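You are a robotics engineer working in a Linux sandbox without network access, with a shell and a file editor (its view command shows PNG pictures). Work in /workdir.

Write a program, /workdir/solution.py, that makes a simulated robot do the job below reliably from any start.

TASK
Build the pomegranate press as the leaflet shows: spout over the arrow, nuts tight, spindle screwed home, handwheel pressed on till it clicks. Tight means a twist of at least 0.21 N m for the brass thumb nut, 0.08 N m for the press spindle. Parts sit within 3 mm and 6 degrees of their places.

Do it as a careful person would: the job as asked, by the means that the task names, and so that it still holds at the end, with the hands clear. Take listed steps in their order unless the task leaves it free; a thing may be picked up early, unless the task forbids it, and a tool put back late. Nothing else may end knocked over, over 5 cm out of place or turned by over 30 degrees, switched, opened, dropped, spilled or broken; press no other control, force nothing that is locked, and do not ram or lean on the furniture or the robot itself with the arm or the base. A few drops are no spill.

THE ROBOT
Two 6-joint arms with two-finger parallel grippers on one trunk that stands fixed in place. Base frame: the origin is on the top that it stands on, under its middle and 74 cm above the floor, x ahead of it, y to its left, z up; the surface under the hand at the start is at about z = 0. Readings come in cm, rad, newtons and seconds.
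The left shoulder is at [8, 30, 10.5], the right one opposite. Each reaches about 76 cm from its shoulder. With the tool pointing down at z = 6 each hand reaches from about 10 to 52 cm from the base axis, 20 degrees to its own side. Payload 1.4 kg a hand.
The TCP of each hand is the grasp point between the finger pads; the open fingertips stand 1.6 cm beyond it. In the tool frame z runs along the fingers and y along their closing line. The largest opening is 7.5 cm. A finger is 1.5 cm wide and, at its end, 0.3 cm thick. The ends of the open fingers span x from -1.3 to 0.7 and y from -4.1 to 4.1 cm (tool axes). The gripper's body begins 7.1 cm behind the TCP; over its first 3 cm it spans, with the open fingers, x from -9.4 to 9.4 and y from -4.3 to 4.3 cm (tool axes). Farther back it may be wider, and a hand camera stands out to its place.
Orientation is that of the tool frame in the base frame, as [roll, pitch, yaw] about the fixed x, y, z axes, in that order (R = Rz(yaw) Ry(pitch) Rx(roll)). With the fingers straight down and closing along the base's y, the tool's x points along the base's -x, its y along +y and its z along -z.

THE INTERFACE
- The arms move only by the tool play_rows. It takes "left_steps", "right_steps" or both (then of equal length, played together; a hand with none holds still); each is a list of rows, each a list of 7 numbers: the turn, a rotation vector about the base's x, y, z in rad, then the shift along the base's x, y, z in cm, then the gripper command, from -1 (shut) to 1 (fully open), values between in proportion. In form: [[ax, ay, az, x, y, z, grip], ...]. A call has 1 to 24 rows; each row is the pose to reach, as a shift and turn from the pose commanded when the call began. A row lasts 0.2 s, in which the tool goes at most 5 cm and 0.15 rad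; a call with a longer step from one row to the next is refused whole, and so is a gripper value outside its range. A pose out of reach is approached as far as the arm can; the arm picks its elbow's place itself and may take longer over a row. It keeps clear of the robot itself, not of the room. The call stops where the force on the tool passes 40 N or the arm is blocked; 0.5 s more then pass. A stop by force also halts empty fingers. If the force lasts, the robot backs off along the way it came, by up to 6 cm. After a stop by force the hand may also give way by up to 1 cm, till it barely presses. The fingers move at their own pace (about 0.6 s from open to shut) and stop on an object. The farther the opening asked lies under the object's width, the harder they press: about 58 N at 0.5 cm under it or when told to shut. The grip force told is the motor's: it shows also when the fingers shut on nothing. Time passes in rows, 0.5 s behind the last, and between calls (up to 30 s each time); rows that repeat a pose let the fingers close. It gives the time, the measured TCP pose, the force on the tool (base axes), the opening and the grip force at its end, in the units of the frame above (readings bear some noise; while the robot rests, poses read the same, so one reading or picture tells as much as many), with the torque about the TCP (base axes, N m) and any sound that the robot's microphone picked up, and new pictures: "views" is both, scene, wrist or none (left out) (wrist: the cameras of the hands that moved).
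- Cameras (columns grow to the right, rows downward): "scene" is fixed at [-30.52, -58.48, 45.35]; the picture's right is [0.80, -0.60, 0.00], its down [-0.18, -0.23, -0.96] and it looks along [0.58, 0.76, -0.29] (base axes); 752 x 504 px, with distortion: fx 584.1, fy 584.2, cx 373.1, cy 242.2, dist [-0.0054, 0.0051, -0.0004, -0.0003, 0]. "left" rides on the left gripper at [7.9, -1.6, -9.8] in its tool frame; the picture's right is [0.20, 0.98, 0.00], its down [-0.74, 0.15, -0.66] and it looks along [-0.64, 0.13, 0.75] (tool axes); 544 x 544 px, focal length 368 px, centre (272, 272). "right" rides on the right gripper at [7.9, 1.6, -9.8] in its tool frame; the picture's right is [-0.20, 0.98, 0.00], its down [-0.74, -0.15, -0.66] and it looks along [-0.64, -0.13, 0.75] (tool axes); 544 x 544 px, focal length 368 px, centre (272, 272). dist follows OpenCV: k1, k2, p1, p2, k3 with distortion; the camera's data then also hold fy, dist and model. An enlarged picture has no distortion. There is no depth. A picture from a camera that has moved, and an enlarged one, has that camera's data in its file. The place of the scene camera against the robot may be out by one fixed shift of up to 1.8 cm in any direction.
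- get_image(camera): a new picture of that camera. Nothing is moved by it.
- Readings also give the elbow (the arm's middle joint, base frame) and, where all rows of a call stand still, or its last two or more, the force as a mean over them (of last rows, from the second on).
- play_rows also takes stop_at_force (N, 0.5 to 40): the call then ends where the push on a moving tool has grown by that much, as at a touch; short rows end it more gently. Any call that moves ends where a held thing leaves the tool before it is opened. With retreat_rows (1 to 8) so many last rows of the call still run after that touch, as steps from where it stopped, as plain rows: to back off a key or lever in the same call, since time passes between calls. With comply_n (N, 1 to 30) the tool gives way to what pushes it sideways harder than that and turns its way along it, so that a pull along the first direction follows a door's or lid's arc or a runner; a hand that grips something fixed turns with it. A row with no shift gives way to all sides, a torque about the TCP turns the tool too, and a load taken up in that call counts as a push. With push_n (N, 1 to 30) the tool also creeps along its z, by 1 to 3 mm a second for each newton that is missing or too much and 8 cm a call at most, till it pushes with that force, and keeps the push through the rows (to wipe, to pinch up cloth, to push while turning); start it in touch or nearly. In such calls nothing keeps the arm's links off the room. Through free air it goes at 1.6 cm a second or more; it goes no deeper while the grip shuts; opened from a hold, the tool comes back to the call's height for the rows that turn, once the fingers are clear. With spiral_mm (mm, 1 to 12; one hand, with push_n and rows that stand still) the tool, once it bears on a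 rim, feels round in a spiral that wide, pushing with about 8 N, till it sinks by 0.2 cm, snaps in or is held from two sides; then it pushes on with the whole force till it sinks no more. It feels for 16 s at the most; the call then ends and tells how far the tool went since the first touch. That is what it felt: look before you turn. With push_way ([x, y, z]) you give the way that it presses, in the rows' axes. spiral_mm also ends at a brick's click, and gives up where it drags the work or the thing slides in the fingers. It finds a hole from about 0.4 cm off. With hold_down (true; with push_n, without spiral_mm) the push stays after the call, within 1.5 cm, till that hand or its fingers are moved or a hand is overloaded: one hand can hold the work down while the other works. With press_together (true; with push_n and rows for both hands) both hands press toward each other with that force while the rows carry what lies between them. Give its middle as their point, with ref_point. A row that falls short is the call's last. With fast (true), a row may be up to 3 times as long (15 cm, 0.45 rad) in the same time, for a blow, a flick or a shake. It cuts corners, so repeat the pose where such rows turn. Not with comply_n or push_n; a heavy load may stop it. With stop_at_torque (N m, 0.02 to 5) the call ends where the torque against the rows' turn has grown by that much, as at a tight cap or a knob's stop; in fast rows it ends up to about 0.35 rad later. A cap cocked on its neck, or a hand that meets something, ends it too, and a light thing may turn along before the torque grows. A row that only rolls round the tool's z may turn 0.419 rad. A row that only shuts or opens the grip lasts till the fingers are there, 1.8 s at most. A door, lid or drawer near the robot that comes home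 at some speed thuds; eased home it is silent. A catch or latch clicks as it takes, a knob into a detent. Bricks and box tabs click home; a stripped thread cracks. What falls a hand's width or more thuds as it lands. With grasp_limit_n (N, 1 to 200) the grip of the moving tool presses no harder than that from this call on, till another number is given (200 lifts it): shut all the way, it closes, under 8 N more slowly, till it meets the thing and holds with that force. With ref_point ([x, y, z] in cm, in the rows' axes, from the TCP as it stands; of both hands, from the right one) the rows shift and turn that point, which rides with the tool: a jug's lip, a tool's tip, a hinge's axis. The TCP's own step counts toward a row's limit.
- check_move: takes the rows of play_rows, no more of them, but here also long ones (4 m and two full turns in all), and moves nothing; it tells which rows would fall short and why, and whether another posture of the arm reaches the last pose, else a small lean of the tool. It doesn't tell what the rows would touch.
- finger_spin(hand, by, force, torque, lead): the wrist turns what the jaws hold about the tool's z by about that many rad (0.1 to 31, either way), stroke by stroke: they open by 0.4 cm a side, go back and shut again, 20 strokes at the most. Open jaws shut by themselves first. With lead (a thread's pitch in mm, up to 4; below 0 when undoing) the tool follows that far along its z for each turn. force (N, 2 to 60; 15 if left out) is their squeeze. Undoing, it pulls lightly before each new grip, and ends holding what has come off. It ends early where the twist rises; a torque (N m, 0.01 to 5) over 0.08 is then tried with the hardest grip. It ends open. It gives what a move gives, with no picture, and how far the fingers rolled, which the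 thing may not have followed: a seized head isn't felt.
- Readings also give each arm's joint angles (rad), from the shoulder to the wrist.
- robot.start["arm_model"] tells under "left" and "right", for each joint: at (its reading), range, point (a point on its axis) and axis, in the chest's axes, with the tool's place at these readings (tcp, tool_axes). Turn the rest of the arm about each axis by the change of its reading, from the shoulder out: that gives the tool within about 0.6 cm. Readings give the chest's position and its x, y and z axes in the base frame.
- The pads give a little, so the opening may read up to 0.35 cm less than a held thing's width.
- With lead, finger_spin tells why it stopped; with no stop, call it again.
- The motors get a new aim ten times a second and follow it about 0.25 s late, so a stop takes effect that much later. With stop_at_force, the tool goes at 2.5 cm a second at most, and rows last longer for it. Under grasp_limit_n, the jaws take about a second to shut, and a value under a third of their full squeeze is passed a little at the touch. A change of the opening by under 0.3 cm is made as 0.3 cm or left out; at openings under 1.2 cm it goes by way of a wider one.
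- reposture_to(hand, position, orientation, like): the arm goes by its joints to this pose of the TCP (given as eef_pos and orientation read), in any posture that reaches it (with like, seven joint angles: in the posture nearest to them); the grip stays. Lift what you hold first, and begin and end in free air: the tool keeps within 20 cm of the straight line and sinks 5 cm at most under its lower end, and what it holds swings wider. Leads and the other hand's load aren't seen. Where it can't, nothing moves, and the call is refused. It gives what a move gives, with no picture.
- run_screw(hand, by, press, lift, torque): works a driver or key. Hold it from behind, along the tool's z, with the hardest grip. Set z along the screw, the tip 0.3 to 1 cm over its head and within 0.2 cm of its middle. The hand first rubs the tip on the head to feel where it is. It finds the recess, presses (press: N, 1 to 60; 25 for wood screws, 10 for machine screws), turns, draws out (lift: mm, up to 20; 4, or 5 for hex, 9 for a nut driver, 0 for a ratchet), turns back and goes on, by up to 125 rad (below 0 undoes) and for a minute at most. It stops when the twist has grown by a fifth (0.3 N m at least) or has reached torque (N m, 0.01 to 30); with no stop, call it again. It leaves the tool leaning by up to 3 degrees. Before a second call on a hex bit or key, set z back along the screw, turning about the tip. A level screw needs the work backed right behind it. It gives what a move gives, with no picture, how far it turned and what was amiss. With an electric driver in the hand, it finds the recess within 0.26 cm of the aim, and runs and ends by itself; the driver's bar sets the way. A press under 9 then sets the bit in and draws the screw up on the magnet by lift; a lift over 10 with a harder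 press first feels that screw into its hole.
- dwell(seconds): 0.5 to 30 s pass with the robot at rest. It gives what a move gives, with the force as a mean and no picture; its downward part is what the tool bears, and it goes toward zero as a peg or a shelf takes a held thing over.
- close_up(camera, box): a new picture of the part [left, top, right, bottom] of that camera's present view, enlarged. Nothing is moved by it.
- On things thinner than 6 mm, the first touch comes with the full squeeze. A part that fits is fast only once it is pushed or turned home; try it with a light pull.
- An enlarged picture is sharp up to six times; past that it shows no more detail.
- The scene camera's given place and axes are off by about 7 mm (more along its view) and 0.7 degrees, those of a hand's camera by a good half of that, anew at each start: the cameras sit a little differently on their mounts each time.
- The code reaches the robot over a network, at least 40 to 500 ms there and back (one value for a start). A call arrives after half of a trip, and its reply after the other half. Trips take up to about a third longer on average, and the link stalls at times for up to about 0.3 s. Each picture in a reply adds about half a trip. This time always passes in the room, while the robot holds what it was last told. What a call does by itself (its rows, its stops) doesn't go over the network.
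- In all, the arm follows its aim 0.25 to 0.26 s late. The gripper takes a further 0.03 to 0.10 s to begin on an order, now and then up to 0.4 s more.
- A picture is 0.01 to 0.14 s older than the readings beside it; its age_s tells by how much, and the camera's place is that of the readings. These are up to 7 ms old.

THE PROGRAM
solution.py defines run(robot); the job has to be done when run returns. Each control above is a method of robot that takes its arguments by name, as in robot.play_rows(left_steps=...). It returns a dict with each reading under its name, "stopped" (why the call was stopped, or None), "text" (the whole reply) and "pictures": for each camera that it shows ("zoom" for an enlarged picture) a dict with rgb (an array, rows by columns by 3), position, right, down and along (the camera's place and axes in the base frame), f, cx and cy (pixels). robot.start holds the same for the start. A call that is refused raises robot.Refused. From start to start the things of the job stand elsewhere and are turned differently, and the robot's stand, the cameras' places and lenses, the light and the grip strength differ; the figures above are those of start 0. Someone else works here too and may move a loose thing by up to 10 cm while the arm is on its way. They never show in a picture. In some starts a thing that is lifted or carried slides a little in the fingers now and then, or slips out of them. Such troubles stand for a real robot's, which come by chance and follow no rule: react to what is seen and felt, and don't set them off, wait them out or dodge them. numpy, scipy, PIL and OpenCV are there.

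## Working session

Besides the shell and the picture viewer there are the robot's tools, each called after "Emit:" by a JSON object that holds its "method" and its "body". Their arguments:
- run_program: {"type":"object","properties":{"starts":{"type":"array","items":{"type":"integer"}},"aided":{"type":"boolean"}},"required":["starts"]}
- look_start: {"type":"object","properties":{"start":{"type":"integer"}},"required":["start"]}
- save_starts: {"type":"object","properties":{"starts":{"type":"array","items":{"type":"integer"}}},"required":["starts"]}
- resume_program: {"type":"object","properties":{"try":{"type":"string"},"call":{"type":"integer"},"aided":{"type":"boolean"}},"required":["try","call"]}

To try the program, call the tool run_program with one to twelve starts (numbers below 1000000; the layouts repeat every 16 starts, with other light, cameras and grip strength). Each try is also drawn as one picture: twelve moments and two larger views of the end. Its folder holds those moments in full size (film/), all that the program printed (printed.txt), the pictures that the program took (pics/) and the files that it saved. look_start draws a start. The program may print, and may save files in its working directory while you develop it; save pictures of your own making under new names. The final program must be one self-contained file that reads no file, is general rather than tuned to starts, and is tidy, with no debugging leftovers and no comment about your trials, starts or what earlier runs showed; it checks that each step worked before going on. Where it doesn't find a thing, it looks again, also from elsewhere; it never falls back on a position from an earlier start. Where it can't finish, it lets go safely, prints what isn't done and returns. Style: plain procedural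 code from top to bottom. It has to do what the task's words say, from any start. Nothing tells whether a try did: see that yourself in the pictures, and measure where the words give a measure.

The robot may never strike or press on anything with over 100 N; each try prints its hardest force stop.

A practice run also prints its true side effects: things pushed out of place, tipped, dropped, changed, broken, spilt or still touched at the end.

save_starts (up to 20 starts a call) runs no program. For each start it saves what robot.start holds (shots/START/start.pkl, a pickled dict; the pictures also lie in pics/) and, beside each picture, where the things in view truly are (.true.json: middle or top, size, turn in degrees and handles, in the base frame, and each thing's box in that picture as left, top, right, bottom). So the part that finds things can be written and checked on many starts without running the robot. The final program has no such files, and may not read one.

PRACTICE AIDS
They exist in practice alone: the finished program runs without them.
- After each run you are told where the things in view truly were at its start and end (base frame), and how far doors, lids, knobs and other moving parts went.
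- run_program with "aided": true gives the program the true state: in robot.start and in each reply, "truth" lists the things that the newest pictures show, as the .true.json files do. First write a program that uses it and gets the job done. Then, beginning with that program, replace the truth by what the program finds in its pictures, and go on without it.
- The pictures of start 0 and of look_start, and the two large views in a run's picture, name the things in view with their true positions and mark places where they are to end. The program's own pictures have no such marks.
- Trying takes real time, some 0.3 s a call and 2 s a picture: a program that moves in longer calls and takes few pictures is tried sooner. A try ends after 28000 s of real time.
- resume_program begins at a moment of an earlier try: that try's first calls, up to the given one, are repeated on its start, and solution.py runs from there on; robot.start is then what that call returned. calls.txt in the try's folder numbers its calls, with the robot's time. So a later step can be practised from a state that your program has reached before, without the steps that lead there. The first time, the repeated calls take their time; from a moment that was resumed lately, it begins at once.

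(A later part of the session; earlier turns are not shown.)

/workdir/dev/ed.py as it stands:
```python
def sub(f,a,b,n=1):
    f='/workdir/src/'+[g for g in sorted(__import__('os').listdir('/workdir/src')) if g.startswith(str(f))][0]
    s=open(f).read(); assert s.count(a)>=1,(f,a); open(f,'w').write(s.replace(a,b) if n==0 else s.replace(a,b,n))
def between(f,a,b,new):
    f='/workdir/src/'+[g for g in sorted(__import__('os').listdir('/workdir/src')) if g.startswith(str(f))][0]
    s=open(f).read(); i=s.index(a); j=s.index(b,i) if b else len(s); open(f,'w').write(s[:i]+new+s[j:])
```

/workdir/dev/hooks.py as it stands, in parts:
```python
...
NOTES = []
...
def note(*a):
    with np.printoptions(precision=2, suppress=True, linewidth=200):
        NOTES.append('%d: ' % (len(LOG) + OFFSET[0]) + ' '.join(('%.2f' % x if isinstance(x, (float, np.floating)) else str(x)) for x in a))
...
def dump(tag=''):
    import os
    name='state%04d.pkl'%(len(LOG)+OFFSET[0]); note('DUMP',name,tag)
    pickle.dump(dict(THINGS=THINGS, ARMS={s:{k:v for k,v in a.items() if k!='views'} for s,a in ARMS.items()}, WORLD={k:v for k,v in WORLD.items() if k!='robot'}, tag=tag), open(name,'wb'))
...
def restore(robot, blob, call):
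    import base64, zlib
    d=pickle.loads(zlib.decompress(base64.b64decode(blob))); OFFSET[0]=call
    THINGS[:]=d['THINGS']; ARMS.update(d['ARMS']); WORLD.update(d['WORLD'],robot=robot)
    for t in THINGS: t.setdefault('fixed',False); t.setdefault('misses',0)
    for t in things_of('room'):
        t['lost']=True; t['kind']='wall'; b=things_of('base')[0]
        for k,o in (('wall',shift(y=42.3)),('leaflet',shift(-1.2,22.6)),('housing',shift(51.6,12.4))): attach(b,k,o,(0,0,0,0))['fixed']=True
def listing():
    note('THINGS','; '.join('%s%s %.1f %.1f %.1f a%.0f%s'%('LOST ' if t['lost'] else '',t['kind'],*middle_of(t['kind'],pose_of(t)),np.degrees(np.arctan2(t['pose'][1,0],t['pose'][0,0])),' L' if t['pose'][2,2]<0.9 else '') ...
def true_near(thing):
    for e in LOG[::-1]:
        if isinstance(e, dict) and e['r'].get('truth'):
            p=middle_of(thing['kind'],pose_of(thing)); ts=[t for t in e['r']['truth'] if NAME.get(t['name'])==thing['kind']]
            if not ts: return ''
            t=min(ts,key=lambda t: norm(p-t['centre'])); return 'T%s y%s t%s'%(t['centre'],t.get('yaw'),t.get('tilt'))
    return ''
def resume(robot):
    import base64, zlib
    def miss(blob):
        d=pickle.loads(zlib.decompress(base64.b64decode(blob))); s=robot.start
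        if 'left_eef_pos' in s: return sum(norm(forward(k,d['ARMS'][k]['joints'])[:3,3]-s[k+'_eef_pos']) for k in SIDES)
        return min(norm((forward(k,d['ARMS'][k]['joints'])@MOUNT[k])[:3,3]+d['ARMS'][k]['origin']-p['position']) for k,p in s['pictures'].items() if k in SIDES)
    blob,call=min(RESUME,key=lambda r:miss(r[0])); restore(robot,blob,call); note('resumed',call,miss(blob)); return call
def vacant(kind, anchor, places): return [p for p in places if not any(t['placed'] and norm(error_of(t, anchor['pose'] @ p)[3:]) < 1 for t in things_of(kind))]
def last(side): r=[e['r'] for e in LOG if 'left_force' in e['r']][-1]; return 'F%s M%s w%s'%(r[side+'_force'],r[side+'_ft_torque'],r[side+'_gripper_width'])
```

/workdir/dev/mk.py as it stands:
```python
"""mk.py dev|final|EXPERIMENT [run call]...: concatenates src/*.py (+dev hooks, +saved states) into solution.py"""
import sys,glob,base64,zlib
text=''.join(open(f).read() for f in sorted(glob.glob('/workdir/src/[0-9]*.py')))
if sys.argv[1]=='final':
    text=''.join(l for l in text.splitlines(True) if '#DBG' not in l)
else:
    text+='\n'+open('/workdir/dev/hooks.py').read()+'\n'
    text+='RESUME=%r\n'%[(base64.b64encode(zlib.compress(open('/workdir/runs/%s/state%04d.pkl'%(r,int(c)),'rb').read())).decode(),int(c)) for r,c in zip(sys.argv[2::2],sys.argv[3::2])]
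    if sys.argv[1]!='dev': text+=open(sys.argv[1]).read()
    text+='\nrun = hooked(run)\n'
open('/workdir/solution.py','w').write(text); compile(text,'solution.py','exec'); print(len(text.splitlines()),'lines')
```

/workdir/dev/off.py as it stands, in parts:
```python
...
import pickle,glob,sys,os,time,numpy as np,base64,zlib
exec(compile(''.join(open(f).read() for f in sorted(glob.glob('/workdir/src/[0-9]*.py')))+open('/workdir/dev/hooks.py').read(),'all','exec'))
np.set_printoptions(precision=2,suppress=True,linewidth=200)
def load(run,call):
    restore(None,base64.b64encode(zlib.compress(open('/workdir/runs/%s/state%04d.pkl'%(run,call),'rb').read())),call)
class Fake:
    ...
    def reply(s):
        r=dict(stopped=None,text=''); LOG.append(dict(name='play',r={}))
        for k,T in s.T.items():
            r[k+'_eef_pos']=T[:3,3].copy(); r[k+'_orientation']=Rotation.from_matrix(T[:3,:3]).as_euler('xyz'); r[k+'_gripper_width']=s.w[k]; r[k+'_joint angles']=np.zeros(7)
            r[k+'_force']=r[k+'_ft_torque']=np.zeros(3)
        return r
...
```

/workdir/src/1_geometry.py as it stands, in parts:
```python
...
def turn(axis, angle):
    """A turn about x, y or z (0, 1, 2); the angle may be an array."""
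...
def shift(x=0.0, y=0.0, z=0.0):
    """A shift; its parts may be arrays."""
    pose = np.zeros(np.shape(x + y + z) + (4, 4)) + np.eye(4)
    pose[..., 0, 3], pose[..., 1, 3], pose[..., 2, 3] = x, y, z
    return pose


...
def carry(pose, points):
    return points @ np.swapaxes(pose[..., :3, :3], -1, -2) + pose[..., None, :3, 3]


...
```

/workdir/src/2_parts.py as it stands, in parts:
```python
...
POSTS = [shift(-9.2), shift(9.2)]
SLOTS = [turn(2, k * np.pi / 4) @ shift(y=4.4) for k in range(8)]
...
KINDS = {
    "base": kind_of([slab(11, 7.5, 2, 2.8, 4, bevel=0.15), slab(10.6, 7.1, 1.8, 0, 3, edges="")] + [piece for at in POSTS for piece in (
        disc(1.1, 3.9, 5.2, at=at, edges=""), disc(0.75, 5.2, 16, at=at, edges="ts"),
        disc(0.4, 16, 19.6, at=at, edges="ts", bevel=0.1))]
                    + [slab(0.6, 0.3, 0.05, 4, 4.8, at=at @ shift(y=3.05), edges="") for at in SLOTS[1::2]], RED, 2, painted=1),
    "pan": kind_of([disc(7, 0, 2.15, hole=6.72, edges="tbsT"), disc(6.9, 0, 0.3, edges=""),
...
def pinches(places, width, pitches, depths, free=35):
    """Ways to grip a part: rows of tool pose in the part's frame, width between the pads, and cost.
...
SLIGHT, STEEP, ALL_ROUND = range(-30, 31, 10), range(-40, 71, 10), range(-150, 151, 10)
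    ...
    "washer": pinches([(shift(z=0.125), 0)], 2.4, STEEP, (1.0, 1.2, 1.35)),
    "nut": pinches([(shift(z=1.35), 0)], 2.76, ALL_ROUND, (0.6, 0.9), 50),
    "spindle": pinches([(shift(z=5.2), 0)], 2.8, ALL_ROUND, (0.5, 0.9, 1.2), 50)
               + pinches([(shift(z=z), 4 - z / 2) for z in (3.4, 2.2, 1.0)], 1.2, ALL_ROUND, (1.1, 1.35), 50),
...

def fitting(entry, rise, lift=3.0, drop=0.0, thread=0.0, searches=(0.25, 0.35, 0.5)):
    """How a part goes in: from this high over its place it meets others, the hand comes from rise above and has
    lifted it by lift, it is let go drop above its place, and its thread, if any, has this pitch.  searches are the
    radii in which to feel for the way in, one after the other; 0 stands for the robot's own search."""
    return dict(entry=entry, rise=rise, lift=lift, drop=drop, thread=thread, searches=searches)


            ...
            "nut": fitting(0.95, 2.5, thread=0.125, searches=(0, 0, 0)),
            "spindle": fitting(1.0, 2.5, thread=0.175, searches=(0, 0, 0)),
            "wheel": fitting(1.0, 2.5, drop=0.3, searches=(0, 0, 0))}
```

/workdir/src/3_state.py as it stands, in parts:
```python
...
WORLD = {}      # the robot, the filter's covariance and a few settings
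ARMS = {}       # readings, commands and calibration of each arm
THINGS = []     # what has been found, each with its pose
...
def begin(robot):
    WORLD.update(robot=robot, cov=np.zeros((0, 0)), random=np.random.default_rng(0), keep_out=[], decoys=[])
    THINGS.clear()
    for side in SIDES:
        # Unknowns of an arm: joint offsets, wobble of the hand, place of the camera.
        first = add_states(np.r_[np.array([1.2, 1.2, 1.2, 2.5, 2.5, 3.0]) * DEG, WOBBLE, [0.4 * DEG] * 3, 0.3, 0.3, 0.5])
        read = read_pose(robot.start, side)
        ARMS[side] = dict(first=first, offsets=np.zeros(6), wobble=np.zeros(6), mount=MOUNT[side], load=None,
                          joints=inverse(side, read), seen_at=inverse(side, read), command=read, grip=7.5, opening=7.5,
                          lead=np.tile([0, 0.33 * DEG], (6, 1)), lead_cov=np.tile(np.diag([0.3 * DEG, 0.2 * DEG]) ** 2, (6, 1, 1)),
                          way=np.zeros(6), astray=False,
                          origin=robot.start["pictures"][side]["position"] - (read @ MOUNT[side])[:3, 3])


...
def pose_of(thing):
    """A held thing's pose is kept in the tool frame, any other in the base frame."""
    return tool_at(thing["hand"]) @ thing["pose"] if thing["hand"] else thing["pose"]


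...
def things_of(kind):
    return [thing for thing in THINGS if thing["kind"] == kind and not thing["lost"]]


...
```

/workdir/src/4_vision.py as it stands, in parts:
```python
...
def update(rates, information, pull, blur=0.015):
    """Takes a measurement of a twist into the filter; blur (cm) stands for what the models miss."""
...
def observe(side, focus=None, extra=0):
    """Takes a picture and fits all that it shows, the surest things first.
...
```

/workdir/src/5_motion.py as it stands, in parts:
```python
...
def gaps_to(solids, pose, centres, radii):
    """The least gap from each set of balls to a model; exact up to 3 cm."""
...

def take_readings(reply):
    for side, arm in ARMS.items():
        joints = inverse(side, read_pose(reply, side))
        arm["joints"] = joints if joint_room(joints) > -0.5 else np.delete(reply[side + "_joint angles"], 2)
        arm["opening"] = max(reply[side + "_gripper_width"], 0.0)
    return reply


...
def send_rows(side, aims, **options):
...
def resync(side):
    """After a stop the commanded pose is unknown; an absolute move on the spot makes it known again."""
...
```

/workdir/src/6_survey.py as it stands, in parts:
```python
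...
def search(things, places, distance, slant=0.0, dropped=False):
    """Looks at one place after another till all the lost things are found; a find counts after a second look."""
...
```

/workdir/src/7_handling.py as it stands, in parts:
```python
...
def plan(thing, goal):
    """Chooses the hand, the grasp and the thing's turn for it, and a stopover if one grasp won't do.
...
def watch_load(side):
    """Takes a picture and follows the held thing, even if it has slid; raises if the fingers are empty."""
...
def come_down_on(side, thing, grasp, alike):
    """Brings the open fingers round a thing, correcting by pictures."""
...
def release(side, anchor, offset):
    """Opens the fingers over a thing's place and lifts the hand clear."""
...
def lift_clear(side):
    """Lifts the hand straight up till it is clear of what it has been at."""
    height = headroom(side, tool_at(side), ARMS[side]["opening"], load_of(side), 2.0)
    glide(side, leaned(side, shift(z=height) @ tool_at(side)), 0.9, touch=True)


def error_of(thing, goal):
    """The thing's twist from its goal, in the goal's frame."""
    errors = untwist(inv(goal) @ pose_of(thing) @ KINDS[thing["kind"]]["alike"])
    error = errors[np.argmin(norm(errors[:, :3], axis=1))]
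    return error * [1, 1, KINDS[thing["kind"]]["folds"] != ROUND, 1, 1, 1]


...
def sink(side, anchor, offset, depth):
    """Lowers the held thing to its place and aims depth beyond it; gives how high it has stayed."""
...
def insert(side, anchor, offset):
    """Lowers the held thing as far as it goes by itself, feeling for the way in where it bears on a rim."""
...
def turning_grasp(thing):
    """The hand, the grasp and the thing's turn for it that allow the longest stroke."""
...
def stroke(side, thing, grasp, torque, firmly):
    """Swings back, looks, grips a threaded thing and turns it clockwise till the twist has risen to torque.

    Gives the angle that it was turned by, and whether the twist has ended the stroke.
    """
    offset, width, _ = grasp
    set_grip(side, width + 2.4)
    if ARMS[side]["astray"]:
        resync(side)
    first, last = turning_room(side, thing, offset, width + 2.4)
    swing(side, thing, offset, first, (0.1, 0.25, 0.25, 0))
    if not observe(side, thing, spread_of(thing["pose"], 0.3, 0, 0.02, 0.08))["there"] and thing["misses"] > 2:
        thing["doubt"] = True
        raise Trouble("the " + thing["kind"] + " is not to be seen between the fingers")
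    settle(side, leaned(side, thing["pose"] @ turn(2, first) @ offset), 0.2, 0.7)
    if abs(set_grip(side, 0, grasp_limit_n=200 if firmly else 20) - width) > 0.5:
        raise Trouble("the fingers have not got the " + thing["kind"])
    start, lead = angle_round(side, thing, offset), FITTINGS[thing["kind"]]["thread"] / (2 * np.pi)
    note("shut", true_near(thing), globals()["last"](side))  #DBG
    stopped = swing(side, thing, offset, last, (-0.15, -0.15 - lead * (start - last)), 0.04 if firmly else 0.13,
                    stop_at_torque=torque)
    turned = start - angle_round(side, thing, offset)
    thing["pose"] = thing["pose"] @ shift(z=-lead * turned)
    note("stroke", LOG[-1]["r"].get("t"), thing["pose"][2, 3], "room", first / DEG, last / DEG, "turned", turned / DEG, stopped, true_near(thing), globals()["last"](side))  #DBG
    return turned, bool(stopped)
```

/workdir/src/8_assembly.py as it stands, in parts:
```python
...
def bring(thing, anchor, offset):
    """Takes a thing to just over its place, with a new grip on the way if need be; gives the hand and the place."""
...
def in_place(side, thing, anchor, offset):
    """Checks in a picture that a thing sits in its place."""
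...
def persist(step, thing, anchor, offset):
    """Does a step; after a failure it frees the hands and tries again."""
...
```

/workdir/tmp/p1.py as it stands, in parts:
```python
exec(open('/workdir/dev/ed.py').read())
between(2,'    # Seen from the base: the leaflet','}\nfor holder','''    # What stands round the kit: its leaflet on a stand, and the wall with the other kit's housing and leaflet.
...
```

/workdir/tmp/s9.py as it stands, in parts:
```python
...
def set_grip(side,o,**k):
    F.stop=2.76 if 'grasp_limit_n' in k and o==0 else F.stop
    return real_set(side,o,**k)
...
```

View /workdir/tmp/m.png

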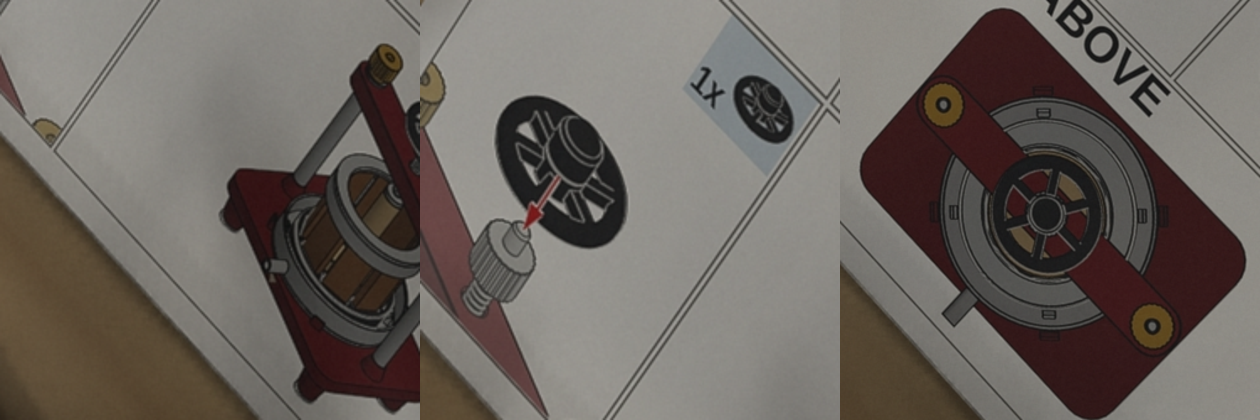

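```bash
cd /workdir && cat > dev/e11.py <<'E'
def screwing(thing, torques):
    side, grasp, alike = turning_grasp(thing)
    come_down_on(side, thing, grasp, alike)
    stops = 0
    for k in range(32):
        turned, stopped = stroke(side, thing, grasp, torques[stops], stops > 0)
        if stopped:
            stops += 1
            if stops == len(torques): break
    set_grip(side, 5.2, grasp_limit_n=200); resync(side); observe(side, thing); note('final', thing['pose'][:3, 3], true_near(thing)); lift_clear(side); thing['placed'] = True; dump(thing['kind'])
def probe(side, base, offset, heights):
    thing = ARMS[side]['load']
    for z in heights:
        stay = sink(side, base, shift(z=z - offset[2, 3]) @ offset, 0)
        note('probe', z, z + stay)
        if stay > 0.55: break
    return shift(z=z + stay - offset[2, 3]) @ offset
def run(robot):
    call = resume(robot)
    base, bar = things_of('base')[0], things_of('bar')[0]
    side = 'left'; thing = ARMS[side]['load']
    post = min([p @ shift(z=18.68) for p in POSTS], key=lambda p: norm((base['pose'] @ p - pose_of(thing))[:3, 3]))
    offset = min(post @ KINDS['nut']['alike'], key=lambda o: norm(base['pose'] @ o - pose_of(thing)))
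    insert(side, base, offset); release(side, base, offset); in_place(side, thing, base, offset); thing['placed'] = True
    spindle, wheel = things_of('spindle')[0], things_of('wheel')[0]
    side, offset = bring(spindle, base, shift(z=16.6)); dump('spindle over')
    offset = probe(side, base, offset, np.arange(17.3, 14, -0.3))
    sink(side, base, offset, 0); watch_load(side); offset = shift(z=error_of(spindle, base['pose'] @ offset)[5]) @ offset
    release(side, base, offset); in_place(side, spindle, base, offset); spindle['placed'] = True; dump('spindle set')
    screwing(spindle, [0.1, 0.15, 0.2, 0.3])
    top = (inv(base['pose']) @ spindle['pose'])[2, 3] + 6
    side, offset = bring(wheel, base, shift(z=top)); dump('wheel over')
    probe(side, base, offset, np.arange(top + 0.9, top - 1, -0.3)); watch_load(side)
    for force in (6, 10, 15, 20, 27):
        r = send_rows(side, [ARMS[side]['command']] * 10, push_n=force, push_way=[0, 0, -1])
        note('push', force, error_of(wheel, base['pose'] @ offset), true_near(wheel), last(side), r['text'][:400].replace('\n', ' | '))
        if 'click' in r['text']: break
    resync(side); watch_load(side); note('after', error_of(wheel, base['pose'] @ offset), true_near(wheel), last(side))
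    release(side, base, offset); in_place(side, wheel, base, offset); dump('wheel')
E
python dev/mk.py dev/e11.py 018_start32 649
```

```text
1932 lines
```

Emit:
{"method": "resume_program", "body": {"try": "018_start32", "call": 649, "aided": true}}

```text
start 32: the program ran to its end; ended at 1275 s after 88 calls; force stops 0; side effects: none; picture: runs/022_start32/film.png
truly, at the start (base frame, cm): juice pan middle [11.7, 54.2, 1.1], turned -34.0 degrees; basket floor middle [43.6, 48.6, 0.9], turned -101.0 degrees; oak stave middle [23.0, 10.9, 4.3], turned -101.0 degrees; oak stave middle [22.2, 6.4, 4.3], turned -101.0 degrees; oak stave middle [21.3, 2.0, 4.3], turned -101.0 degrees; oak stave middle [20.4, -2.4, 4.3], turned -101.0 degrees; oak stave middle [27.7, 9.9, 4.3], turned -101.0 degrees; oak stave middle [26.9, 5.5, 4.3], turned -101.0 degrees; oak stave middle [26.0, 1.1, 4.3], turned -101.0 degrees; oak stave middle [25.1, -3.3, 4.3], turned -101.0 degrees; basket hoop middle [39.8, 9.2, 0.9], turned -86.0 degrees; pressing plunger middle [38.9, 62.1, 4.2], turned -79.0 degrees; crossbar middle [42.6, 28.2, 0.8], turned -90.0 degrees; washer middle [41.1, -3.0, 2.7], turned -90.0 degrees; washer middle [41.1, -7.0, 2.7], turned -90.0 degrees; brass thumb nut middle [14.5, 3.8, 1.0], turned -57.0 degrees
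truly, at the end (base frame, cm): juice pan middle [28.7, 28.0, 5.1], turned -91.0 degrees; basket floor middle [29.8, 28.0, 5.3], turned -90.0 degrees; oak stave middle [25.4, 28.0, 8.5], turned -90.0 degrees; oak stave middle [26.7, 31.1, 8.6], turned 45.0 degrees; basket hoop middle [29.8, 27.9, 11.8], turned -86.0 degrees; pressing plunger middle [29.8, 28.0, 10.4], turned -123.0 degrees; crossbar middle [30.1, 27.9, 16.8], turned 90.0 degrees; washer middle [30.1, 37.2, 17.8], turned -52.0 degrees; brass thumb nut middle [30.0, 37.2, 19.6], turned 126.0 degrees; brass thumb nut middle [46.9, 5.2, 1.0], turned 150.0 degrees; press spindle middle [30.1, 27.9, 19.2], turned 164.0 degrees; handwheel middle [51.5, 64.3, 1.2], turned 120.0 degrees; press frame middle [30.0, 28.0, 9.8], turned -90.0 degrees; carbon brush middle [28.7, -37.9, 2.0], turned -90.0 degrees; carbon brush middle [28.7, -33.1, 2.0], turned -90.0 degrees; rubber mount middle [22.5, -37.6, 0.7], turned -90.0 degrees
 File "solution.py", line 1894, in screwing
    come_down_on(side, thing, grasp, alike)
    ~~~~~~~~~~~~^^^^^^^^^^^^^^^^^^^^^^^^^^^
  File "solution.py", line 1468, in come_down_on
    raise Trouble("the " + thing["kind"] + " is not where it was")
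<run_path>.Trouble: the spindle is not where it was

calls 88 cpu 28
```

```bash
cd /workdir; grep -vE "settle" runs/022_start32/notes.txt | cut -c1-250 | sed -n 1,110p | grep -vE "^[0-9]+: fits" ; grep fits runs/022_start32/notes.txt | tail -8 | cut -c1-60,200-420
```

```text
649: resumed 649 0.04
650: sink 0.10 [-0.49 -0.31  0.  ] [-0.04 -0.03 -0.08] T[30.0, 37.2, 19.8] y126.0 t1 F[2.1, 1.0, 2.3] M[-0.05, 0.03, 0.01] w2.55
651: sink 0.30 [-0.24 -0.41 -0.  ] [0.01 0.01 0.01] T[30.0, 37.2, 19.6] y126.0 t0 F[0.0, -0.6, 5.5] M[-0.06, 0.16, 0.02] w2.53
652: sink 0 [-0.15 -0.29 -0.  ] [-0.04 -0.02  0.03] T[30.0, 37.2, 19.6] y126.0 t0 F[-3.2, 0.9, -3.3] M[0.03, -0.05, -0.06] w2.53
655: RESULT nut [-0.44 -0.66 -0.  ] [ 0.08 -0.02 -0.03] T[30.0, 37.2, 19.6] y126.0 t0 
655: plan spindle 1 4.99 1.82 grasp [0.   0.7  0.   0.17 0.   5.71] [46.24 17.07  0.56]
672: before grip [-0.    0.   -0.    0.02  0.01 -0.08]
675: in hand [-0.01  0.02 -0.   -0.01 -0.01 -0.07] 2.69
683: line up [-0.02  0.18 -0.  ] [-0.22  0.01 -0.1 ] T[43.9, 14.1, 2.6] y-8.0 t80
688: line up [-0.24 -0.14  0.  ] [ 0.06 -0.01 -0.01] T[43.9, 14.1, 2.9] y-8.0 t80
692: line up [ 0.27  0.24 -0.  ] [-0.04  0.11  0.03] T[43.8, 14.1, 2.0] y-8.0 t80
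694: line up [ 0.04 -0.11  0.  ] [-0.02  0.06 -0.03] T[43.9, 14.1, 2.0] y-9.0 t80
695: sink 0.20 [ 0.04 -0.08  0.  ] [-0.04  0.02 -0.04] T[43.9, 14.1, 1.2] y-9.0 t80 F[0.7, 1.3, 2.2] M[-0.13, 0.05, -0.03] w2.69
698: plan spindle 0 1.53 0.99 grasp [ 0.   -0.7   0.   -0.47  0.    5.45] False
709: before grip [-0.   -0.   -0.   -0.04  0.    0.1 ]
712: in hand [ 0.01 -0.   -0.   -0.03 -0.    0.07] 2.69
721: line up [ 0.02  0.39 -0.  ] [-0.09  0.   -0.24] T[30.0, 28.0, 22.4] y169.0 t1
724: line up [0.11 0.3  0.  ] [-0.08  0.07 -0.11] T[30.1, 28.1, 22.5] y169.0 t1
727: line up [ 0.05 -0.1   0.  ] [0.02 0.01 0.04] T[30.1, 28.0, 21.3] y169.0 t1
727: DUMP state0727.pkl spindle over
728: sink 0 [-0.27 -0.98 -0.  ] [0.06 0.01 0.49] T[30.1, 27.9, 21.1] y169.0 t2 F[0.2, -0.7, 4.6] M[0.01, 0.15, 0.05] w2.69
728: probe 17.30 17.79
729: sink 0 [-0.15 -1.49 -0.  ] [ 0.21 -0.04  0.74] T[30.2, 27.9, 21.1] y169.0 t2 F[-3.2, 0.9, 5.4] M[-0.01, 0.11, -0.04] w2.69
729: probe 17.00 17.74
730: sink 0 [-0.1   0.07  0.  ] [ 0.09 -0.05 -0.01] T[30.2, 27.9, 21.0] y169.0 t1 F[-0.6, 1.8, -2.1] M[0.01, -0.02, -0.1] w2.69
734: RESULT spindle [ 0.77 -1.64  0.  ] [-0.11 -0.02 -0.1 ] T[30.1, 27.9, 19.2] y164.0 t0 
734: DUMP state0734.pkl spindle set
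734: turning 0 [ 0.   -0.7   0.   -0.47  0.    5.45] 4.00
Traceback (most recent call last):
  File "solution.py", line 1839, in run
    try: inner(Spy(robot))
         ~~~~~^^^^^^^^^^^^
  File "solution.py", line 1921, in run
    screwing(spindle, [0.1, 0.15, 0.2, 0.3])
    ~~~~~~~~^^^^^^^^^^^^^^^^^^^^^^^^^^^^^^^^
  File "solution.py", line 1894, in screwing
    come_down_on(side, thing, grasp, alike)
    ~~~~~~~~~~~~^^^^^^^^^^^^^^^^^^^^^^^^^^^
  File "solution.py", line 1468, in come_down_on
    raise Trouble("the " + thing["kind"] + " is not where it was")
<run_path>.Trouble: the spindle is not where it was

737: DUMP state0737.pkl crash
712: fits base:0.80/25/0.2 nut:0.98/75/1.3 spind:0.70/94/0.8
716: fits base:0.79/42/2.3 bar:0.92/145/1.7 nut:0.98/77/1.7 
721: fits base:0.91/38/1.3 bar:0.91/139/2.2 !hoop:0.67/10/0.
724: fits base:0.89/37/3.0 bar:0.91/137/1.9 nut:0.98/66/1.6 
727: fits base:0.84/43/1.0 bar:0.93/184/2.6 !hoop:0.61/19/0.
731: fits base:0.87/32/2.3 bar:0.93/186/3.7 !hoop:0.60/24/1.
734: fits bar:0.98/67/1.6 nut:0.97/48/2.2 !washe:0.39/26/1.1
737: fits bar:0.96/68/0.4 nut:0.96/55/0.9 !washe:0.57/29/2.5
```

```bash
cd /workdir && python - <<'E'
exec(open('/workdir/dev/ed.py').read())
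sub(2,'"spindle": fitting(1.0, 2.5, thread=0.175','"spindle": fitting(1.87, 3.2, thread=0.175')
s=open('dev/e11.py').read()
i=s.index("    side, offset = bring(spindle"); j=s.index("    screwing(spindle")
s=s[:i]+"    persist(set_in, spindle, base, shift(z=15.7))\n"+s[j:]
open('dev/e11.py','w').write(s)
E
python dev/mk.py dev/e11.py 018_start32 649
```

```text
1929 lines
```

Emit:
{"method": "resume_program", "body": {"try": "018_start32", "call": 649, "aided": true}}

```text
start 32: the program ran to its end; ended at 1659 s after 252 calls; force stops 0; side effects: none; picture: runs/023_start32/film.png
truly, at the start (base frame, cm): juice pan middle [11.7, 54.2, 1.1], turned -34.0 degrees; basket floor middle [43.6, 48.6, 0.9], turned -101.0 degrees; oak stave middle [23.0, 10.9, 4.3], turned -101.0 degrees; oak stave middle [22.2, 6.4, 4.3], turned -101.0 degrees; oak stave middle [21.3, 2.0, 4.3], turned -101.0 degrees; oak stave middle [20.4, -2.4, 4.3], turned -101.0 degrees; oak stave middle [27.7, 9.9, 4.3], turned -101.0 degrees; oak stave middle [26.9, 5.5, 4.3], turned -101.0 degrees; oak stave middle [26.0, 1.1, 4.3], turned -101.0 degrees; oak stave middle [25.1, -3.3, 4.3], turned -101.0 degrees; basket hoop middle [39.8, 9.2, 0.9], turned -86.0 degrees; pressing plunger middle [38.9, 62.1, 4.2], turned -79.0 degrees; crossbar middle [42.6, 28.2, 0.8], turned -90.0 degrees; washer middle [41.1, -3.0, 2.7], turned -90.0 degrees; washer middle [41.1, -7.0, 2.7], turned -90.0 degrees; brass thumb nut middle [14.5, 3.8, 1.0], turned -57.0 degrees
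truly, at the end (base frame, cm): juice pan middle [28.7, 28.0, 5.1], turned -91.0 degrees; basket floor middle [29.8, 28.0, 5.3], turned -90.0 degrees; oak stave middle [25.4, 28.0, 8.5], turned -90.0 degrees; oak stave middle [26.7, 31.1, 8.6], turned 45.0 degrees; basket hoop middle [29.8, 27.9, 11.8], turned -86.0 degrees; pressing plunger middle [29.9, 28.0, 10.4], turned -123.0 degrees; crossbar middle [30.1, 28.0, 16.8], turned 90.0 degrees; washer middle [30.0, 37.2, 17.8], turned -52.0 degrees; washer middle [30.0, 18.8, 17.8], turned -84.0 degrees; brass thumb nut middle [30.0, 37.2, 19.6], turned 127.0 degrees; brass thumb nut middle [46.9, 5.2, 1.0], turned 150.0 degrees; press spindle middle [30.1, 28.0, 18.2], turned 169.0 degrees; handwheel middle [30.1, 28.0, 22.0], turned 88.0 degrees; press frame middle [30.0, 28.0, 9.8], turned -90.0 degrees; carbon brush middle [28.7, -37.9, 2.0], turned -90.0 degrees; carbon brush middle [28.7, -33.1, 2.0], turned -90.0 degrees
calls 252 cpu 40
```

```bash
cd /workdir; grep -vE "settle|: fits|shut|SAYS stopped|STOP play_rows stopped in row" runs/023_start32/notes.txt | sed -n '18,110p' | sed 's/stopped in row \([0-9]*\) (left hand): the torque grew by the amount asked; the commanded pose is now the measured one/STOP\1/' | cut -c1-420
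```

```text
723: line up [-0.26  0.05 -0.  ] [-0.03 -0.05 -0.  ] T[30.1, 27.9, 21.2] y169.0 t1
724: sink 0.10 [0.06 0.16 0.  ] [-0.15  0.   -0.11] T[30.0, 28.0, 20.0] y169.0 t1 F[1.5, 0.0, 1.6] M[0.01, 0.08, -0.07] w2.69
725: sink 0.30 [ 0.27 -0.8  -0.  ] [-0.07  0.12  0.18] T[30.0, 28.0, 19.2] y169.0 t1 F[-0.4, -1.7, 4.9] M[0.34, 0.19, 0.01] w2.69
726: sink 0 [ 0.28  0.12 -0.  ] [-0.1   0.1   0.01] T[30.0, 28.0, 19.2] y169.0 t1 F[-3.5, 0.4, -6.0] M[0.03, -0.02, -0.02] w2.69
729: RESULT spindle [-0.28 -0.92 -0.  ] [0.21 0.01 0.08] T[30.1, 28.0, 19.2] y169.0 t0 
729: DUMP state0729.pkl spindle
729: turning 0 [ 0.   -0.52  0.   -0.42  0.    5.53] 4.00
738: before grip [ 0.   -0.   -0.    0.04 -0.01  0.08]
743: stroke 1292.90 15.75 room 50.00 -60.00 turned 109.67 False T[30.0, 28.0, 19.1] y60.0 t1 F[-2.6, -2.4, 0.1] M[-0.03, -0.02, 0.11] w2.73
748: stroke 1306.70 15.70 room 50.00 -60.00 turned 109.96 False T[30.0, 28.0, 19.1] y-49.0 t1 F[-2.2, -2.9, -0.4] M[0.06, -0.01, 0.11] w2.73
753: stroke 1321.10 15.65 room 55.00 -60.00 turned 114.86 False T[30.0, 27.9, 19.0] y-163.0 t1 F[-2.6, -2.2, 0.7] M[-0.04, -0.02, 0.12] w2.73
758: stroke 1335.80 15.58 room 55.00 -60.00 turned 114.71 False T[30.0, 27.9, 19.0] y84.0 t1 F[-3.4, -4.0, 0.3] M[0.13, 0.0, 0.13] w2.73
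763: stroke 1350.80 15.53 room 55.00 -65.00 turned 119.70 False T[30.0, 27.9, 18.9] y-35.0 t1 F[-2.3, -1.7, 0.8] M[0.01, -0.03, 0.04] w2.73
768: stroke 1367.40 15.48 room 55.00 -65.00 turned 119.66 False T[30.0, 27.9, 18.9] y-155.0 t1 F[-3.3, -1.9, 1.0] M[-0.03, 0.01, 0.05] w2.74
773: stroke 1383.00 15.43 room 55.00 -65.00 turned 119.72 False T[30.0, 27.9, 18.8] y84.0 t1 F[-2.4, -2.5, 0.4] M[0.03, 0.0, 0.05] w2.73
778: stroke 1398.50 15.37 room 55.00 -65.00 turned 119.48 False T[30.1, 27.9, 18.8] y-34.0 t1 F[-2.3, -1.3, -0.8] M[0.0, 0.02, 0.07] w2.74
783: stroke 1413.50 15.31 room 55.00 -65.00 turned 119.84 False T[30.0, 27.9, 18.7] y-155.0 t1 F[-2.2, -2.2, -0.4] M[0.09, -0.03, 0.07] w2.74
788: stroke 1430.40 15.24 room 55.00 -65.00 turned 119.58 False T[30.0, 27.9, 18.6] y84.0 t1 F[-2.3, -1.3, -0.8] M[0.04, 0.01, 0.08] w2.73
793: stroke 1446.50 15.19 room 55.00 -65.00 turned 119.60 False T[30.0, 27.9, 18.6] y-34.0 t1 F[-1.9, -1.4, -0.1] M[-0.02, -0.01, 0.05] w2.73
798: stroke 1461.80 15.13 room 55.00 -65.00 turned 119.61 False T[30.0, 27.9, 18.5] y-155.0 t1 F[0.6, -2.2, -1.0] M[0.03, 0.0, 0.13] w2.74
803: stroke 1476.80 15.08 room 55.00 -65.00 turned 119.66 False T[30.0, 27.9, 18.5] y84.0 t1 F[-1.7, -3.2, 1.8] M[0.17, -0.03, 0.11] w2.72
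808: stroke 1491.60 15.02 room 55.00 -65.00 turned 119.65 False T[30.0, 27.9, 18.4] y-35.0 t1 F[-3.2, -1.9, 0.4] M[-0.04, 0.0, 0.09] w2.74
813: stroke 1507.60 14.96 room 55.00 -65.00 turned 119.74 False T[30.0, 27.9, 18.4] y-154.0 t1 F[-3.4, -1.5, 0.1] M[0.03, 0.04, 0.11] w2.74
818: stroke 1522.50 14.91 room 55.00 -65.00 turned 119.80 False T[30.0, 27.9, 18.3] y84.0 t2 F[-3.4, -1.6, -0.2] M[0.05, -0.02, -0.01] w2.73
823: stroke 1538.20 14.85 room 55.00 -65.00 turned 119.82 False T[30.1, 27.9, 18.2] y-34.0 t1 F[-2.9, -1.6, 0.4] M[0.12, -0.05, 0.05] w2.72
828: stroke 1554.10 14.80 room 55.00 -65.00 turned 119.31 False T[30.1, 27.9, 18.2] y-153.0 t1 F[0.2, -1.7, 0.4] M[0.05, 0.02, 0.12] w2.74
833: stroke 1566.10 14.78 room 55.00 -65.00 turned 25.48 STOP5 T[30.1, 27.9, 18.2] y179.0 t0 F[-0.7, 1.4, -0.7] M[0.07, -0.02, -0.15] w2.73
839: stroke 1575.50 14.78 room 55.00 -65.00 turned 10.41 STOP8 T[30.0, 28.0, 18.2] y170.0 t1 F[0.8, -0.1, -0.9] M[0.14, 0.0, -0.01] w2.69
845: stroke 1582.30 14.77 room 55.00 -65.00 turned 1.09 STOP3 T[30.0, 27.9, 18.2] y169.0 t1 F[-1.4, 0.9, 0.7] M[0.03, -0.06, -0.03] w2.7
851: stroke 1588.90 14.76 room 55.00 -65.00 turned 1.11 STOP3 T[30.0, 27.9, 18.2] y169.0 t1 F[-0.8, 1.5, -1.9] M[0.09, -0.02, -0.07] w2.7
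854: final [29.74 28.41 14.76] T[30.0, 27.9, 18.2] y169.0 t0
855: DUMP state0855.pkl spindle
855: plan wheel 0 2.03 1.11 grasp [ 0.   -0.52  0.   -0.51  0.    2.44] False
870: before grip [ 0.    0.   -0.    0.12  0.03  0.13]
873: in hand [ 0.    0.   -0.    0.06  0.01 -0.01] 2.28
879: line up [ 0.22  0.38 -0.  ] [-0.02 -0.05 -0.09] 
884: line up [ 0.1  0.1 -0. ] [-0.01 -0.06 -0.05] 
884: DUMP state0884.pkl wheel over
885: sink 0 [-0.19 -0.11  0.  ] [-0.09  0.04  0.09]  F[0.7, -2.4, 3.4] M[0.07, 0.07, 0.07] w2.28
885: probe 21.65 21.75
886: sink 0 [-0.2  -0.68  0.  ] [ 0.07 -0.02  0.26]  F[2.3, 0.1, 2.9] M[0.03, 0.09, -0.04] w2.28
886: probe 21.35 21.62
887: sink 0 [-0.23 -1.55 -0.  ] [ 0.1  -0.06  0.52]  F[0.4, 1.0, 2.3] M[-0.02, 0.08, -0.04] w2.28
887: probe 21.05 21.57
888: sink 0 [-0.17 -0.39  0.  ] [ 0.11 -0.03  0.18]  F[0.3, 0.3, 3.4] M[0.05, 0.06, 0.05] w2.28
888: probe 20.75 20.93
889: sink 0 [-0.23 -1.03 -0.  ] [ 0.08 -0.06  0.5 ]  F[1.7, -0.2, 3.4] M[-0.01, 0.1, -0.03] w2.28
889: probe 20.45 20.95
890: sink 0 [-0.33 -1.61  0.  ] [ 0.09 -0.01  0.78]  F[-3.2, -2.6, 2.1] M[0.05, 0.1, 0.12] w2.28
890: probe 20.15 20.93
892: push 6 [-0.01 -0.04  0.    0.12 -0.06  0.22]  F[-1.4, -1.0, 10.6] M[0.06, 0.28, 0.02] w2.28 t: 1642.5 | left_eef_pos: [29.67, 28.01, 23.56] | left_orientation: [-3.105, 0.571, -3.068] | left_force: [-1.4, -1.0, 10.6] | left_mean force: [-0.79, -0.26, 9.91] | left_ft_torque: [0.06, 0.28, 0.02] | left_gripper_width: 2.28 | left_grip_force: 57.8 | left_joint angles: [0.096, -0.393, 0.0, 1.742, 1.223, 1.625, 0.141] 
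893: push 10 [-0.01 -0.06 -0.    0.14 -0.1   0.13]  F[-2.8, -0.5, 12.1] M[0.02, 0.27, 0.0] w2.28 t: 1645.2 | left_eef_pos: [29.65, 27.97, 23.47] | left_orientation: [-3.102, 0.587, -3.068] | left_force: [-2.8, -0.5, 12.1] | left_mean force: [-2.22, -0.13, 12.53] | left_ft_torque: [0.02, 0.27, 0.0] | left_gripper_width: 2.28 | left_grip_force: 57.8 | left_joint angles: [0.096, -0.41, 0.0, 1.761, 1.204, 1.625, 0.141] |
894: push 15 [-0.01 -0.09 -0.    0.4  -0.09 -0.15]  F[-4.9, -0.2, 17.4] M[-0.02, 0.3, 0.01] w2.28 t: 1647.9 | left_eef_pos: [29.83, 27.99, 23.19] | left_orientation: [-3.095, 0.619, -3.065] | left_force: [-4.9, -0.2, 17.4] | left_mean force: [-4.06, 0.24, 15.85] | left_ft_torque: [-0.02, 0.3, 0.01] | left_gripper_width: 2.28 | left_grip_force: 58.2 | left_joint angles: [0.096, -0.44, 0.0, 1.803, 1.159, 1.625, 0.141] 
895: SAYS heard snap
895: push 20 [-0.01 -0.12 -0.    0.49 -0.09 -0.27]  F[-7.4, -0.1, 21.1] M[0.27, 0.34, 0.11] w2.3 t: 1650.6 | left_eef_pos: [29.85, 28.0, 23.07] | left_orientation: [-3.089, 0.651, -3.061] | left_force: [-7.4, -0.1, 21.1] | left_mean force: [-6.67, -0.06, 20.29] | left_ft_torque: [0.27, 0.34, 0.11] | left_gripper_width: 2.3 | left_grip_force: 57.9 | left_joint angles: [0.096, -0.471, 0.0, 1.84, 1.122, 1.625, 0.14] | l
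896: push 27 [-0.02 -0.16 -0.    0.55 -0.1  -0.57]  F[-12.4, -0.3, 26.5] M[0.34, 0.38, 0.12] w2.3 t: 1653.2 | left_eef_pos: [29.81, 27.99, 22.76] | left_orientation: [-3.082, 0.689, -3.06] | left_force: [-12.4, -0.3, 26.5] | left_mean force: [-10.48, -0.24, 26.59] | left_ft_torque: [0.34, 0.38, 0.12] | left_gripper_width: 2.3 | left_grip_force: 58.0 | left_joint angles: [0.098, -0.513, 0.0, 1.89, 1.073, 1.628, 0.14] 
898: after [-0.    0.01 -0.    0.13 -0.05  0.11]  F[-1.4, -0.1, 1.4] M[0.33, 0.04, 0.09] w2.3
901: RESULT wheel [ 0.    0.15 -0.  ] [ 0.04 -0.04  0.1 ] T[30.1, 28.0, 22.0] y88.0 t0 
901: DUMP state0901.pkl wheel
```

```bash
cd /workdir && python - <<'E'
exec(open('/workdir/dev/ed.py').read())
between(2,'def fitting(',None,'''def fitting(entry, rise, lift=3.0, drop=0.0, searches=(0.25, 0.35, 0.5)):
    """How a part goes in: from this high over its place it meets others, the hand comes from rise above and has
    lifted it by lift, and it is let go drop above its place.  searches are the radii in which to feel for the
    way in, one after the other; 0 stands for the robot's own search."""
    return dict(entry=entry, rise=rise, lift=lift, drop=drop, searches=searches)


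FITTINGS = {"pan": fitting(0.7, 5), "floor": fitting(1.85, 5), "stave": fitting(1.3, 9, 9), "hoop": fitting(1.45, 3.5),
            "plunger": fitting(6.6, 8.5, 5), "bar": fitting(3.6, 4.8),
            "washer": fitting(1.9, 3.2, drop=0.8, searches=(0, 0, 0)), "nut": fitting(0.95, 2.5, searches=(0, 0, 0)),
            "spindle": fitting(1.87, 3.2, searches=(0, 0, 0)), "wheel": fitting(0.8, 2.5, searches=(0, 0, 0))}
# A thread's pitch, the way from its start to its seat, and the twist (N m) that it is tightened with.
THREADS = {"nut": dict(pitch=0.125, way=0.7, twist=0.38), "spindle": dict(pitch=0.175, way=1.0, twist=0.2)}
''')
sub(2,'''    "nut": pinches([(shift(z=1.35), 0)], 2.76, ALL_ROUND, (0.6, 0.9), 50),''',
'''    "nut": pinches([(shift(z=1.35), 0)], 2.76, ALL_ROUND, (0.6, 0.9), 50)
           + pinches([(shift(z=1) @ turn(0, sign * np.pi / 2), 3) for sign in (1, -1)], 2.0, (0,), (0.7, 1.1)),''')
sub(3,'keep_out=[], decoys=[])','keep_out=[], decoys=[], heard="")')
sub(5,'''def take_readings(reply):
''','''def take_readings(reply):
    WORLD["heard"] += str(reply.get("heard", ""))
''')
sub(7,'FITTINGS[thing["kind"]]["thread"] / (2 * np.pi)','THREADS[thing["kind"]]["pitch"] / (2 * np.pi)')
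sub(7,'''    note("shut", true_near(thing), globals()["last"](side))  #DBG
''','')
sub(7,'globals()["last"](side)','last_reading(side)',0)
sub(7,'last(side)','last_reading(side)',0)
s=open('dev/hooks.py').read().replace('def last(side)','def last_reading(side)').replace("WORLD.update(d['WORLD'],robot=robot)","WORLD.update(d['WORLD'],robot=robot); WORLD.setdefault('heard','')")
open('dev/hooks.py','w').write(s)
E
cat > tmp/s11.py <<'E'
exec(open('/workdir/dev/off.py').read())
def state(run): return int(sorted(glob.glob(f'/workdir/runs/{run}/state*.pkl'))[0][-8:-4])
for run in ['021_start%d'%s for s in (25,29)]:
    load(run,state(run)); NOTES[:]=[]; base=things_of('base')[0]; t0=time.time(); listing()
    dx={'25':1.7,'34':3.5,'19':0,'28':0,'26':2}.get(run[-2:],-1.2); things_of('leaflet')[0]['pose']=base['pose']@shift(dx,22.6)
    for k,z in (('pan',4),('floor',4.4),('hoop',10.8),('plunger',6.2),('bar',16)): things_of(k)[0].update(pose=base['pose']@shift(z=z),placed=True)
    for t,s in zip(things_of('stave'),SLOTS): t.update(pose=base['pose']@shift(z=4.8)@s,placed=True)
    for t in things_of('nut'):
        print(t['pose']); print('gaps',[(o['kind'],round(float(gaps_to(KINDS[o['kind']]['solids'],o['pose'],carry(t['pose'],KINDS['nut']['balls'][None,:,:3]),KINDS['nut']['balls'][:,3])[0]),2)) for o in THINGS if o is not t and not o['lost'] and o['kind'] in ('base','block','rack','spindle','wheel','nut','leaflet','washer')])
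        try: plan(t,base['pose']@POSTS[0]@shift(z=18.68))
        except Trouble as e: note('plan TROUBLE',e)
    print(run,'%.0fs'%(time.time()-t0)); print('\n'.join(n for n in NOTES))
E
python tmp/s11.py
```

```text
[[ 1.    0.    0.   43.08]
 [ 0.    1.    0.   -5.58]
 [ 0.    0.    1.   -0.11]
 [ 0.    0.    0.    1.  ]]
gaps [('base', 3.0), ('rack', 3.0), ('block', 3.0), ('wheel', 3.0), ('nut', 3.0), ('spindle', 3.0), ('washer', 3.0), ('washer', 3.0), ('leaflet', 3.0)]
[[-0.02  0.02 -1.   40.68]
 [-1.    0.    0.02  4.22]
 [ 0.    1.    0.02  1.27]
 [ 0.    0.    0.    1.  ]]
gaps [('base', 1.69), ('rack', 3.0), ('block', 3.0), ('wheel', 3.0), ('nut', 3.0), ('spindle', 3.0), ('washer', 3.0), ('washer', 3.0), ('leaflet', 3.0)]
021_start25 11s
46: THINGS base 29.8 7.7 9.9 a-90; rack 21.3 -17.5 1.0 a91; bar 44.1 8.7 0.7 a80; pan 22.9 32.9 0.9 a-96; floor 42.5 29.1 0.6 a32; hoop 37.9 -13.0 1.1 a0; block 41.3 -25.5 1.3 a-4; plunger 37.4 43.0 4.1 a0; wheel 57.9 42.4 1.1 a0; nut 43.1 -5.6 0.7 a0; nut 39.9 4.2 1.3 a-91 L; spindle 48.4 -11.2 1.1 a106 L; leaflet 61.7 8.9 14.0 a-90; housing 42.2 -43.9 4.8 a-90 pics 0
46: plan nut 0 2.11 1.12 grasp [0.   0.7  0.   0.26 0.   1.92] False
46: plan nut 0 9.90 4.24 grasp [-1.57 -0.    0.   -0.14  0.7   1.  ] [34.63 29.73  1.38]
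[[ 1.    0.    0.   41.81]
 [ 0.    1.    0.   -3.81]
 [ 0.    0.    1.    1.73]
 [ 0.    0.    0.    1.  ]]
gaps [('base', 3.0), ('rack', 3.0), ('block', -0.05), ('wheel', 3.0), ('nut', 3.0), ('spindle', 3.0), ('washer', 3.0), ('washer', 3.0), ('leaflet', 3.0)]
[[ 1.    0.    0.   44.32]
 [ 0.   -1.   -0.   18.43]
 [ 0.    0.   -1.    1.92]
 [ 0.    0.    0.    1.  ]]
gaps [('base', 3.0), ('rack', 3.0), ('block', 3.0), ('wheel', 3.0), ('nut', 3.0), ('spindle', 3.0), ('washer', 3.0), ('washer', 3.0), ('leaflet', 3.0)]
021_start29 1s
50: THINGS base 28.4 28.4 9.9 a-89; rack 13.8 16.4 1.0 a86; bar 40.1 28.9 0.8 a94; pan 11.6 51.7 1.1 a-131; floor 39.5 48.7 0.7 a33; hoop 41.8 8.7 1.1 a0; block 33.8 -7.0 1.4 a-5; plunger 41.2 63.3 4.1 a0; wheel 53.5 60.7 1.1 a0; nut 41.8 -3.8 2.5 a0; nut 44.3 18.4 1.1 a0 L; spindle 50.9 -6.2 1.1 a31 L; leaflet 60.3 30.1 14.0 a-89; housing 41.7 -23.0 4.9 a-89 pics 0
50: plan nut 0 1.68 0.89 grasp [ 0.   -0.52  0.   -0.45  0.    1.78] False
50: plan TROUBLE the hand cannot get at the nut
```

```bash
cd /workdir && python - <<'E'
exec(open('/workdir/dev/ed.py').read())
sub(2,'''           + pinches([(shift(z=1) @ turn(0, sign''','''           + pinches([(shift(z=1.05), 1)], 2.76, [*range(-170, -109, 10), *range(110, 181, 10)], (1.0, 1.2), 90)
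           + pinches([(shift(z=1) @ turn(0, sign''')
E
python tmp/s11.py | grep -E "plan|start"; cat tmp/s9.py; cat tmp/ortho.py | head -30
```

```text
021_start25 13s
46: plan nut 0 2.11 1.12 grasp [0.   0.7  0.   0.26 0.   1.92] False
46: plan nut 0 9.90 4.24 grasp [-1.57 -0.    0.   -0.14  0.7   1.  ] [34.63 29.73  1.38]
021_start29 13s
50: plan nut 0 1.68 0.89 grasp [ 0.   -0.52  0.   -0.45  0.    1.78] False
50: plan nut 0 7.97 2.81 grasp [-0.   -2.44 -0.   -0.78  0.    0.14] [42.38 29.84  1.38]
exec(open('/workdir/dev/off.py').read())
exec(open('/workdir/dev/e9.py').read().replace('range(45)','range(2)'))
resume=lambda r:0; dump=lambda *a:0; last=lambda s:''
load('018_start32',649); F=fake(); NOTES[:]=[]
real_set=set_grip
def set_grip(side,o,**k):
    F.stop=2.76 if 'grasp_limit_n' in k and o==0 else F.stop
    return real_set(side,o,**k)
t0=time.time()
try: run(F)
except Exception: print(traceback.format_exc()[-900:])
print('\n'.join(n for n in NOTES if any(k in n for k in('plan','turning','TROUBLE','sink','stroke')))); print(time.time()-t0)
exec(open('/workdir/dev/off.py').read())
import sys
from PIL import Image
def state(run): return int(sorted(glob.glob(f'/workdir/runs/{run}/state*.pkl'))[0][-8:-4])
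tiles=[]; K=6.0; Z=float(sys.argv[1])
xs=np.arange(-42,68,1/K); ys=np.arange(46,-6,-1/K)
G=np.stack(np.meshgrid(xs,ys,Z),-1)[:,:,0]
for run in sys.argv[2:]:
    load(run,state(run)); B=things_of('base')[0]['pose']; P=carry(B,G.reshape(-1,3))
    d=pickle.load(open(f'/workdir/runs/{run}/log.pkl','rb')); log=d['log'][:state(run)]
    files=[f for f in sorted(glob.glob(f'/workdir/runs/{run}/pics/*.png')) if not os.path.basename(f).startswith('000_')]
    out=np.zeros((len(P),3),np.uint8); best=np.full(len(P),0.0)
    for f,e in zip(files,[e for e in log if e['r'].get('pictures')]):
        side,p=list(e['r']['pictures'].items())[0]; arm=ARMS[side]
        place=shift(*(p['position']-arm['origin'])); place[:3,:3]=np.transpose([p[k] for k in('right','down','along')])
        j=inverse(side,place@inv(MOUNT[side])); 
        if np.isnan(j).any(): continue
        cam=forward(side,j+arm['offsets'])@arm['mount']; L=carry(inv(cam),P)
        uv=L[:,:2]*p['f']/L[:,2:].clip(1)+[p['cx'],p['cy']]
        ok=(uv>2).all(1)&(uv[:,0]<541)&(uv[:,1]<400)&(L[:,2]>5)
        idx=np.flatnonzero(ok); ok[idx]=~hidden_by_hand(7.5,arm['mount'][:3,3],carry(arm['mount'],L[idx]))
        q=(unit(cam[:3,3]-P)[:,2])**2*ok
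        m=q>best; im=np.array(Image.open(f).convert('RGB')); out[m]=im[uv[m,1].astype(int),uv[m,0].astype(int)]; best[m]=q[m]
    im=out.reshape(len(ys),len(xs),3)[...,::-1].copy()
    for x in range(-40,68,10): cv2.line(im,(int((x+42)*K),0),(int((x+42)*K),999),(255,255,0),1); cv2.putText(im,str(x),(int((x+42)*K)+2,10),0,0.35,(0,255,255))
    for y in range(0,46,10): cv2.line(im,(0,int((46-y)*K)),(9999,int((46-y)*K)),(255,255,0),1); cv2.putText(im,str(y),(0,int((46-y)*K)-2),0,0.35,(0,255,255))
    cv2.putText(im,run,(20,300),0,0.5,(0,255,255)); tiles.append(im)
cv2.imwrite('/workdir/tmp/m.png',np.vstack([np.hstack(tiles[k:k+2]) for k in range(0,len(tiles),2)]))
```

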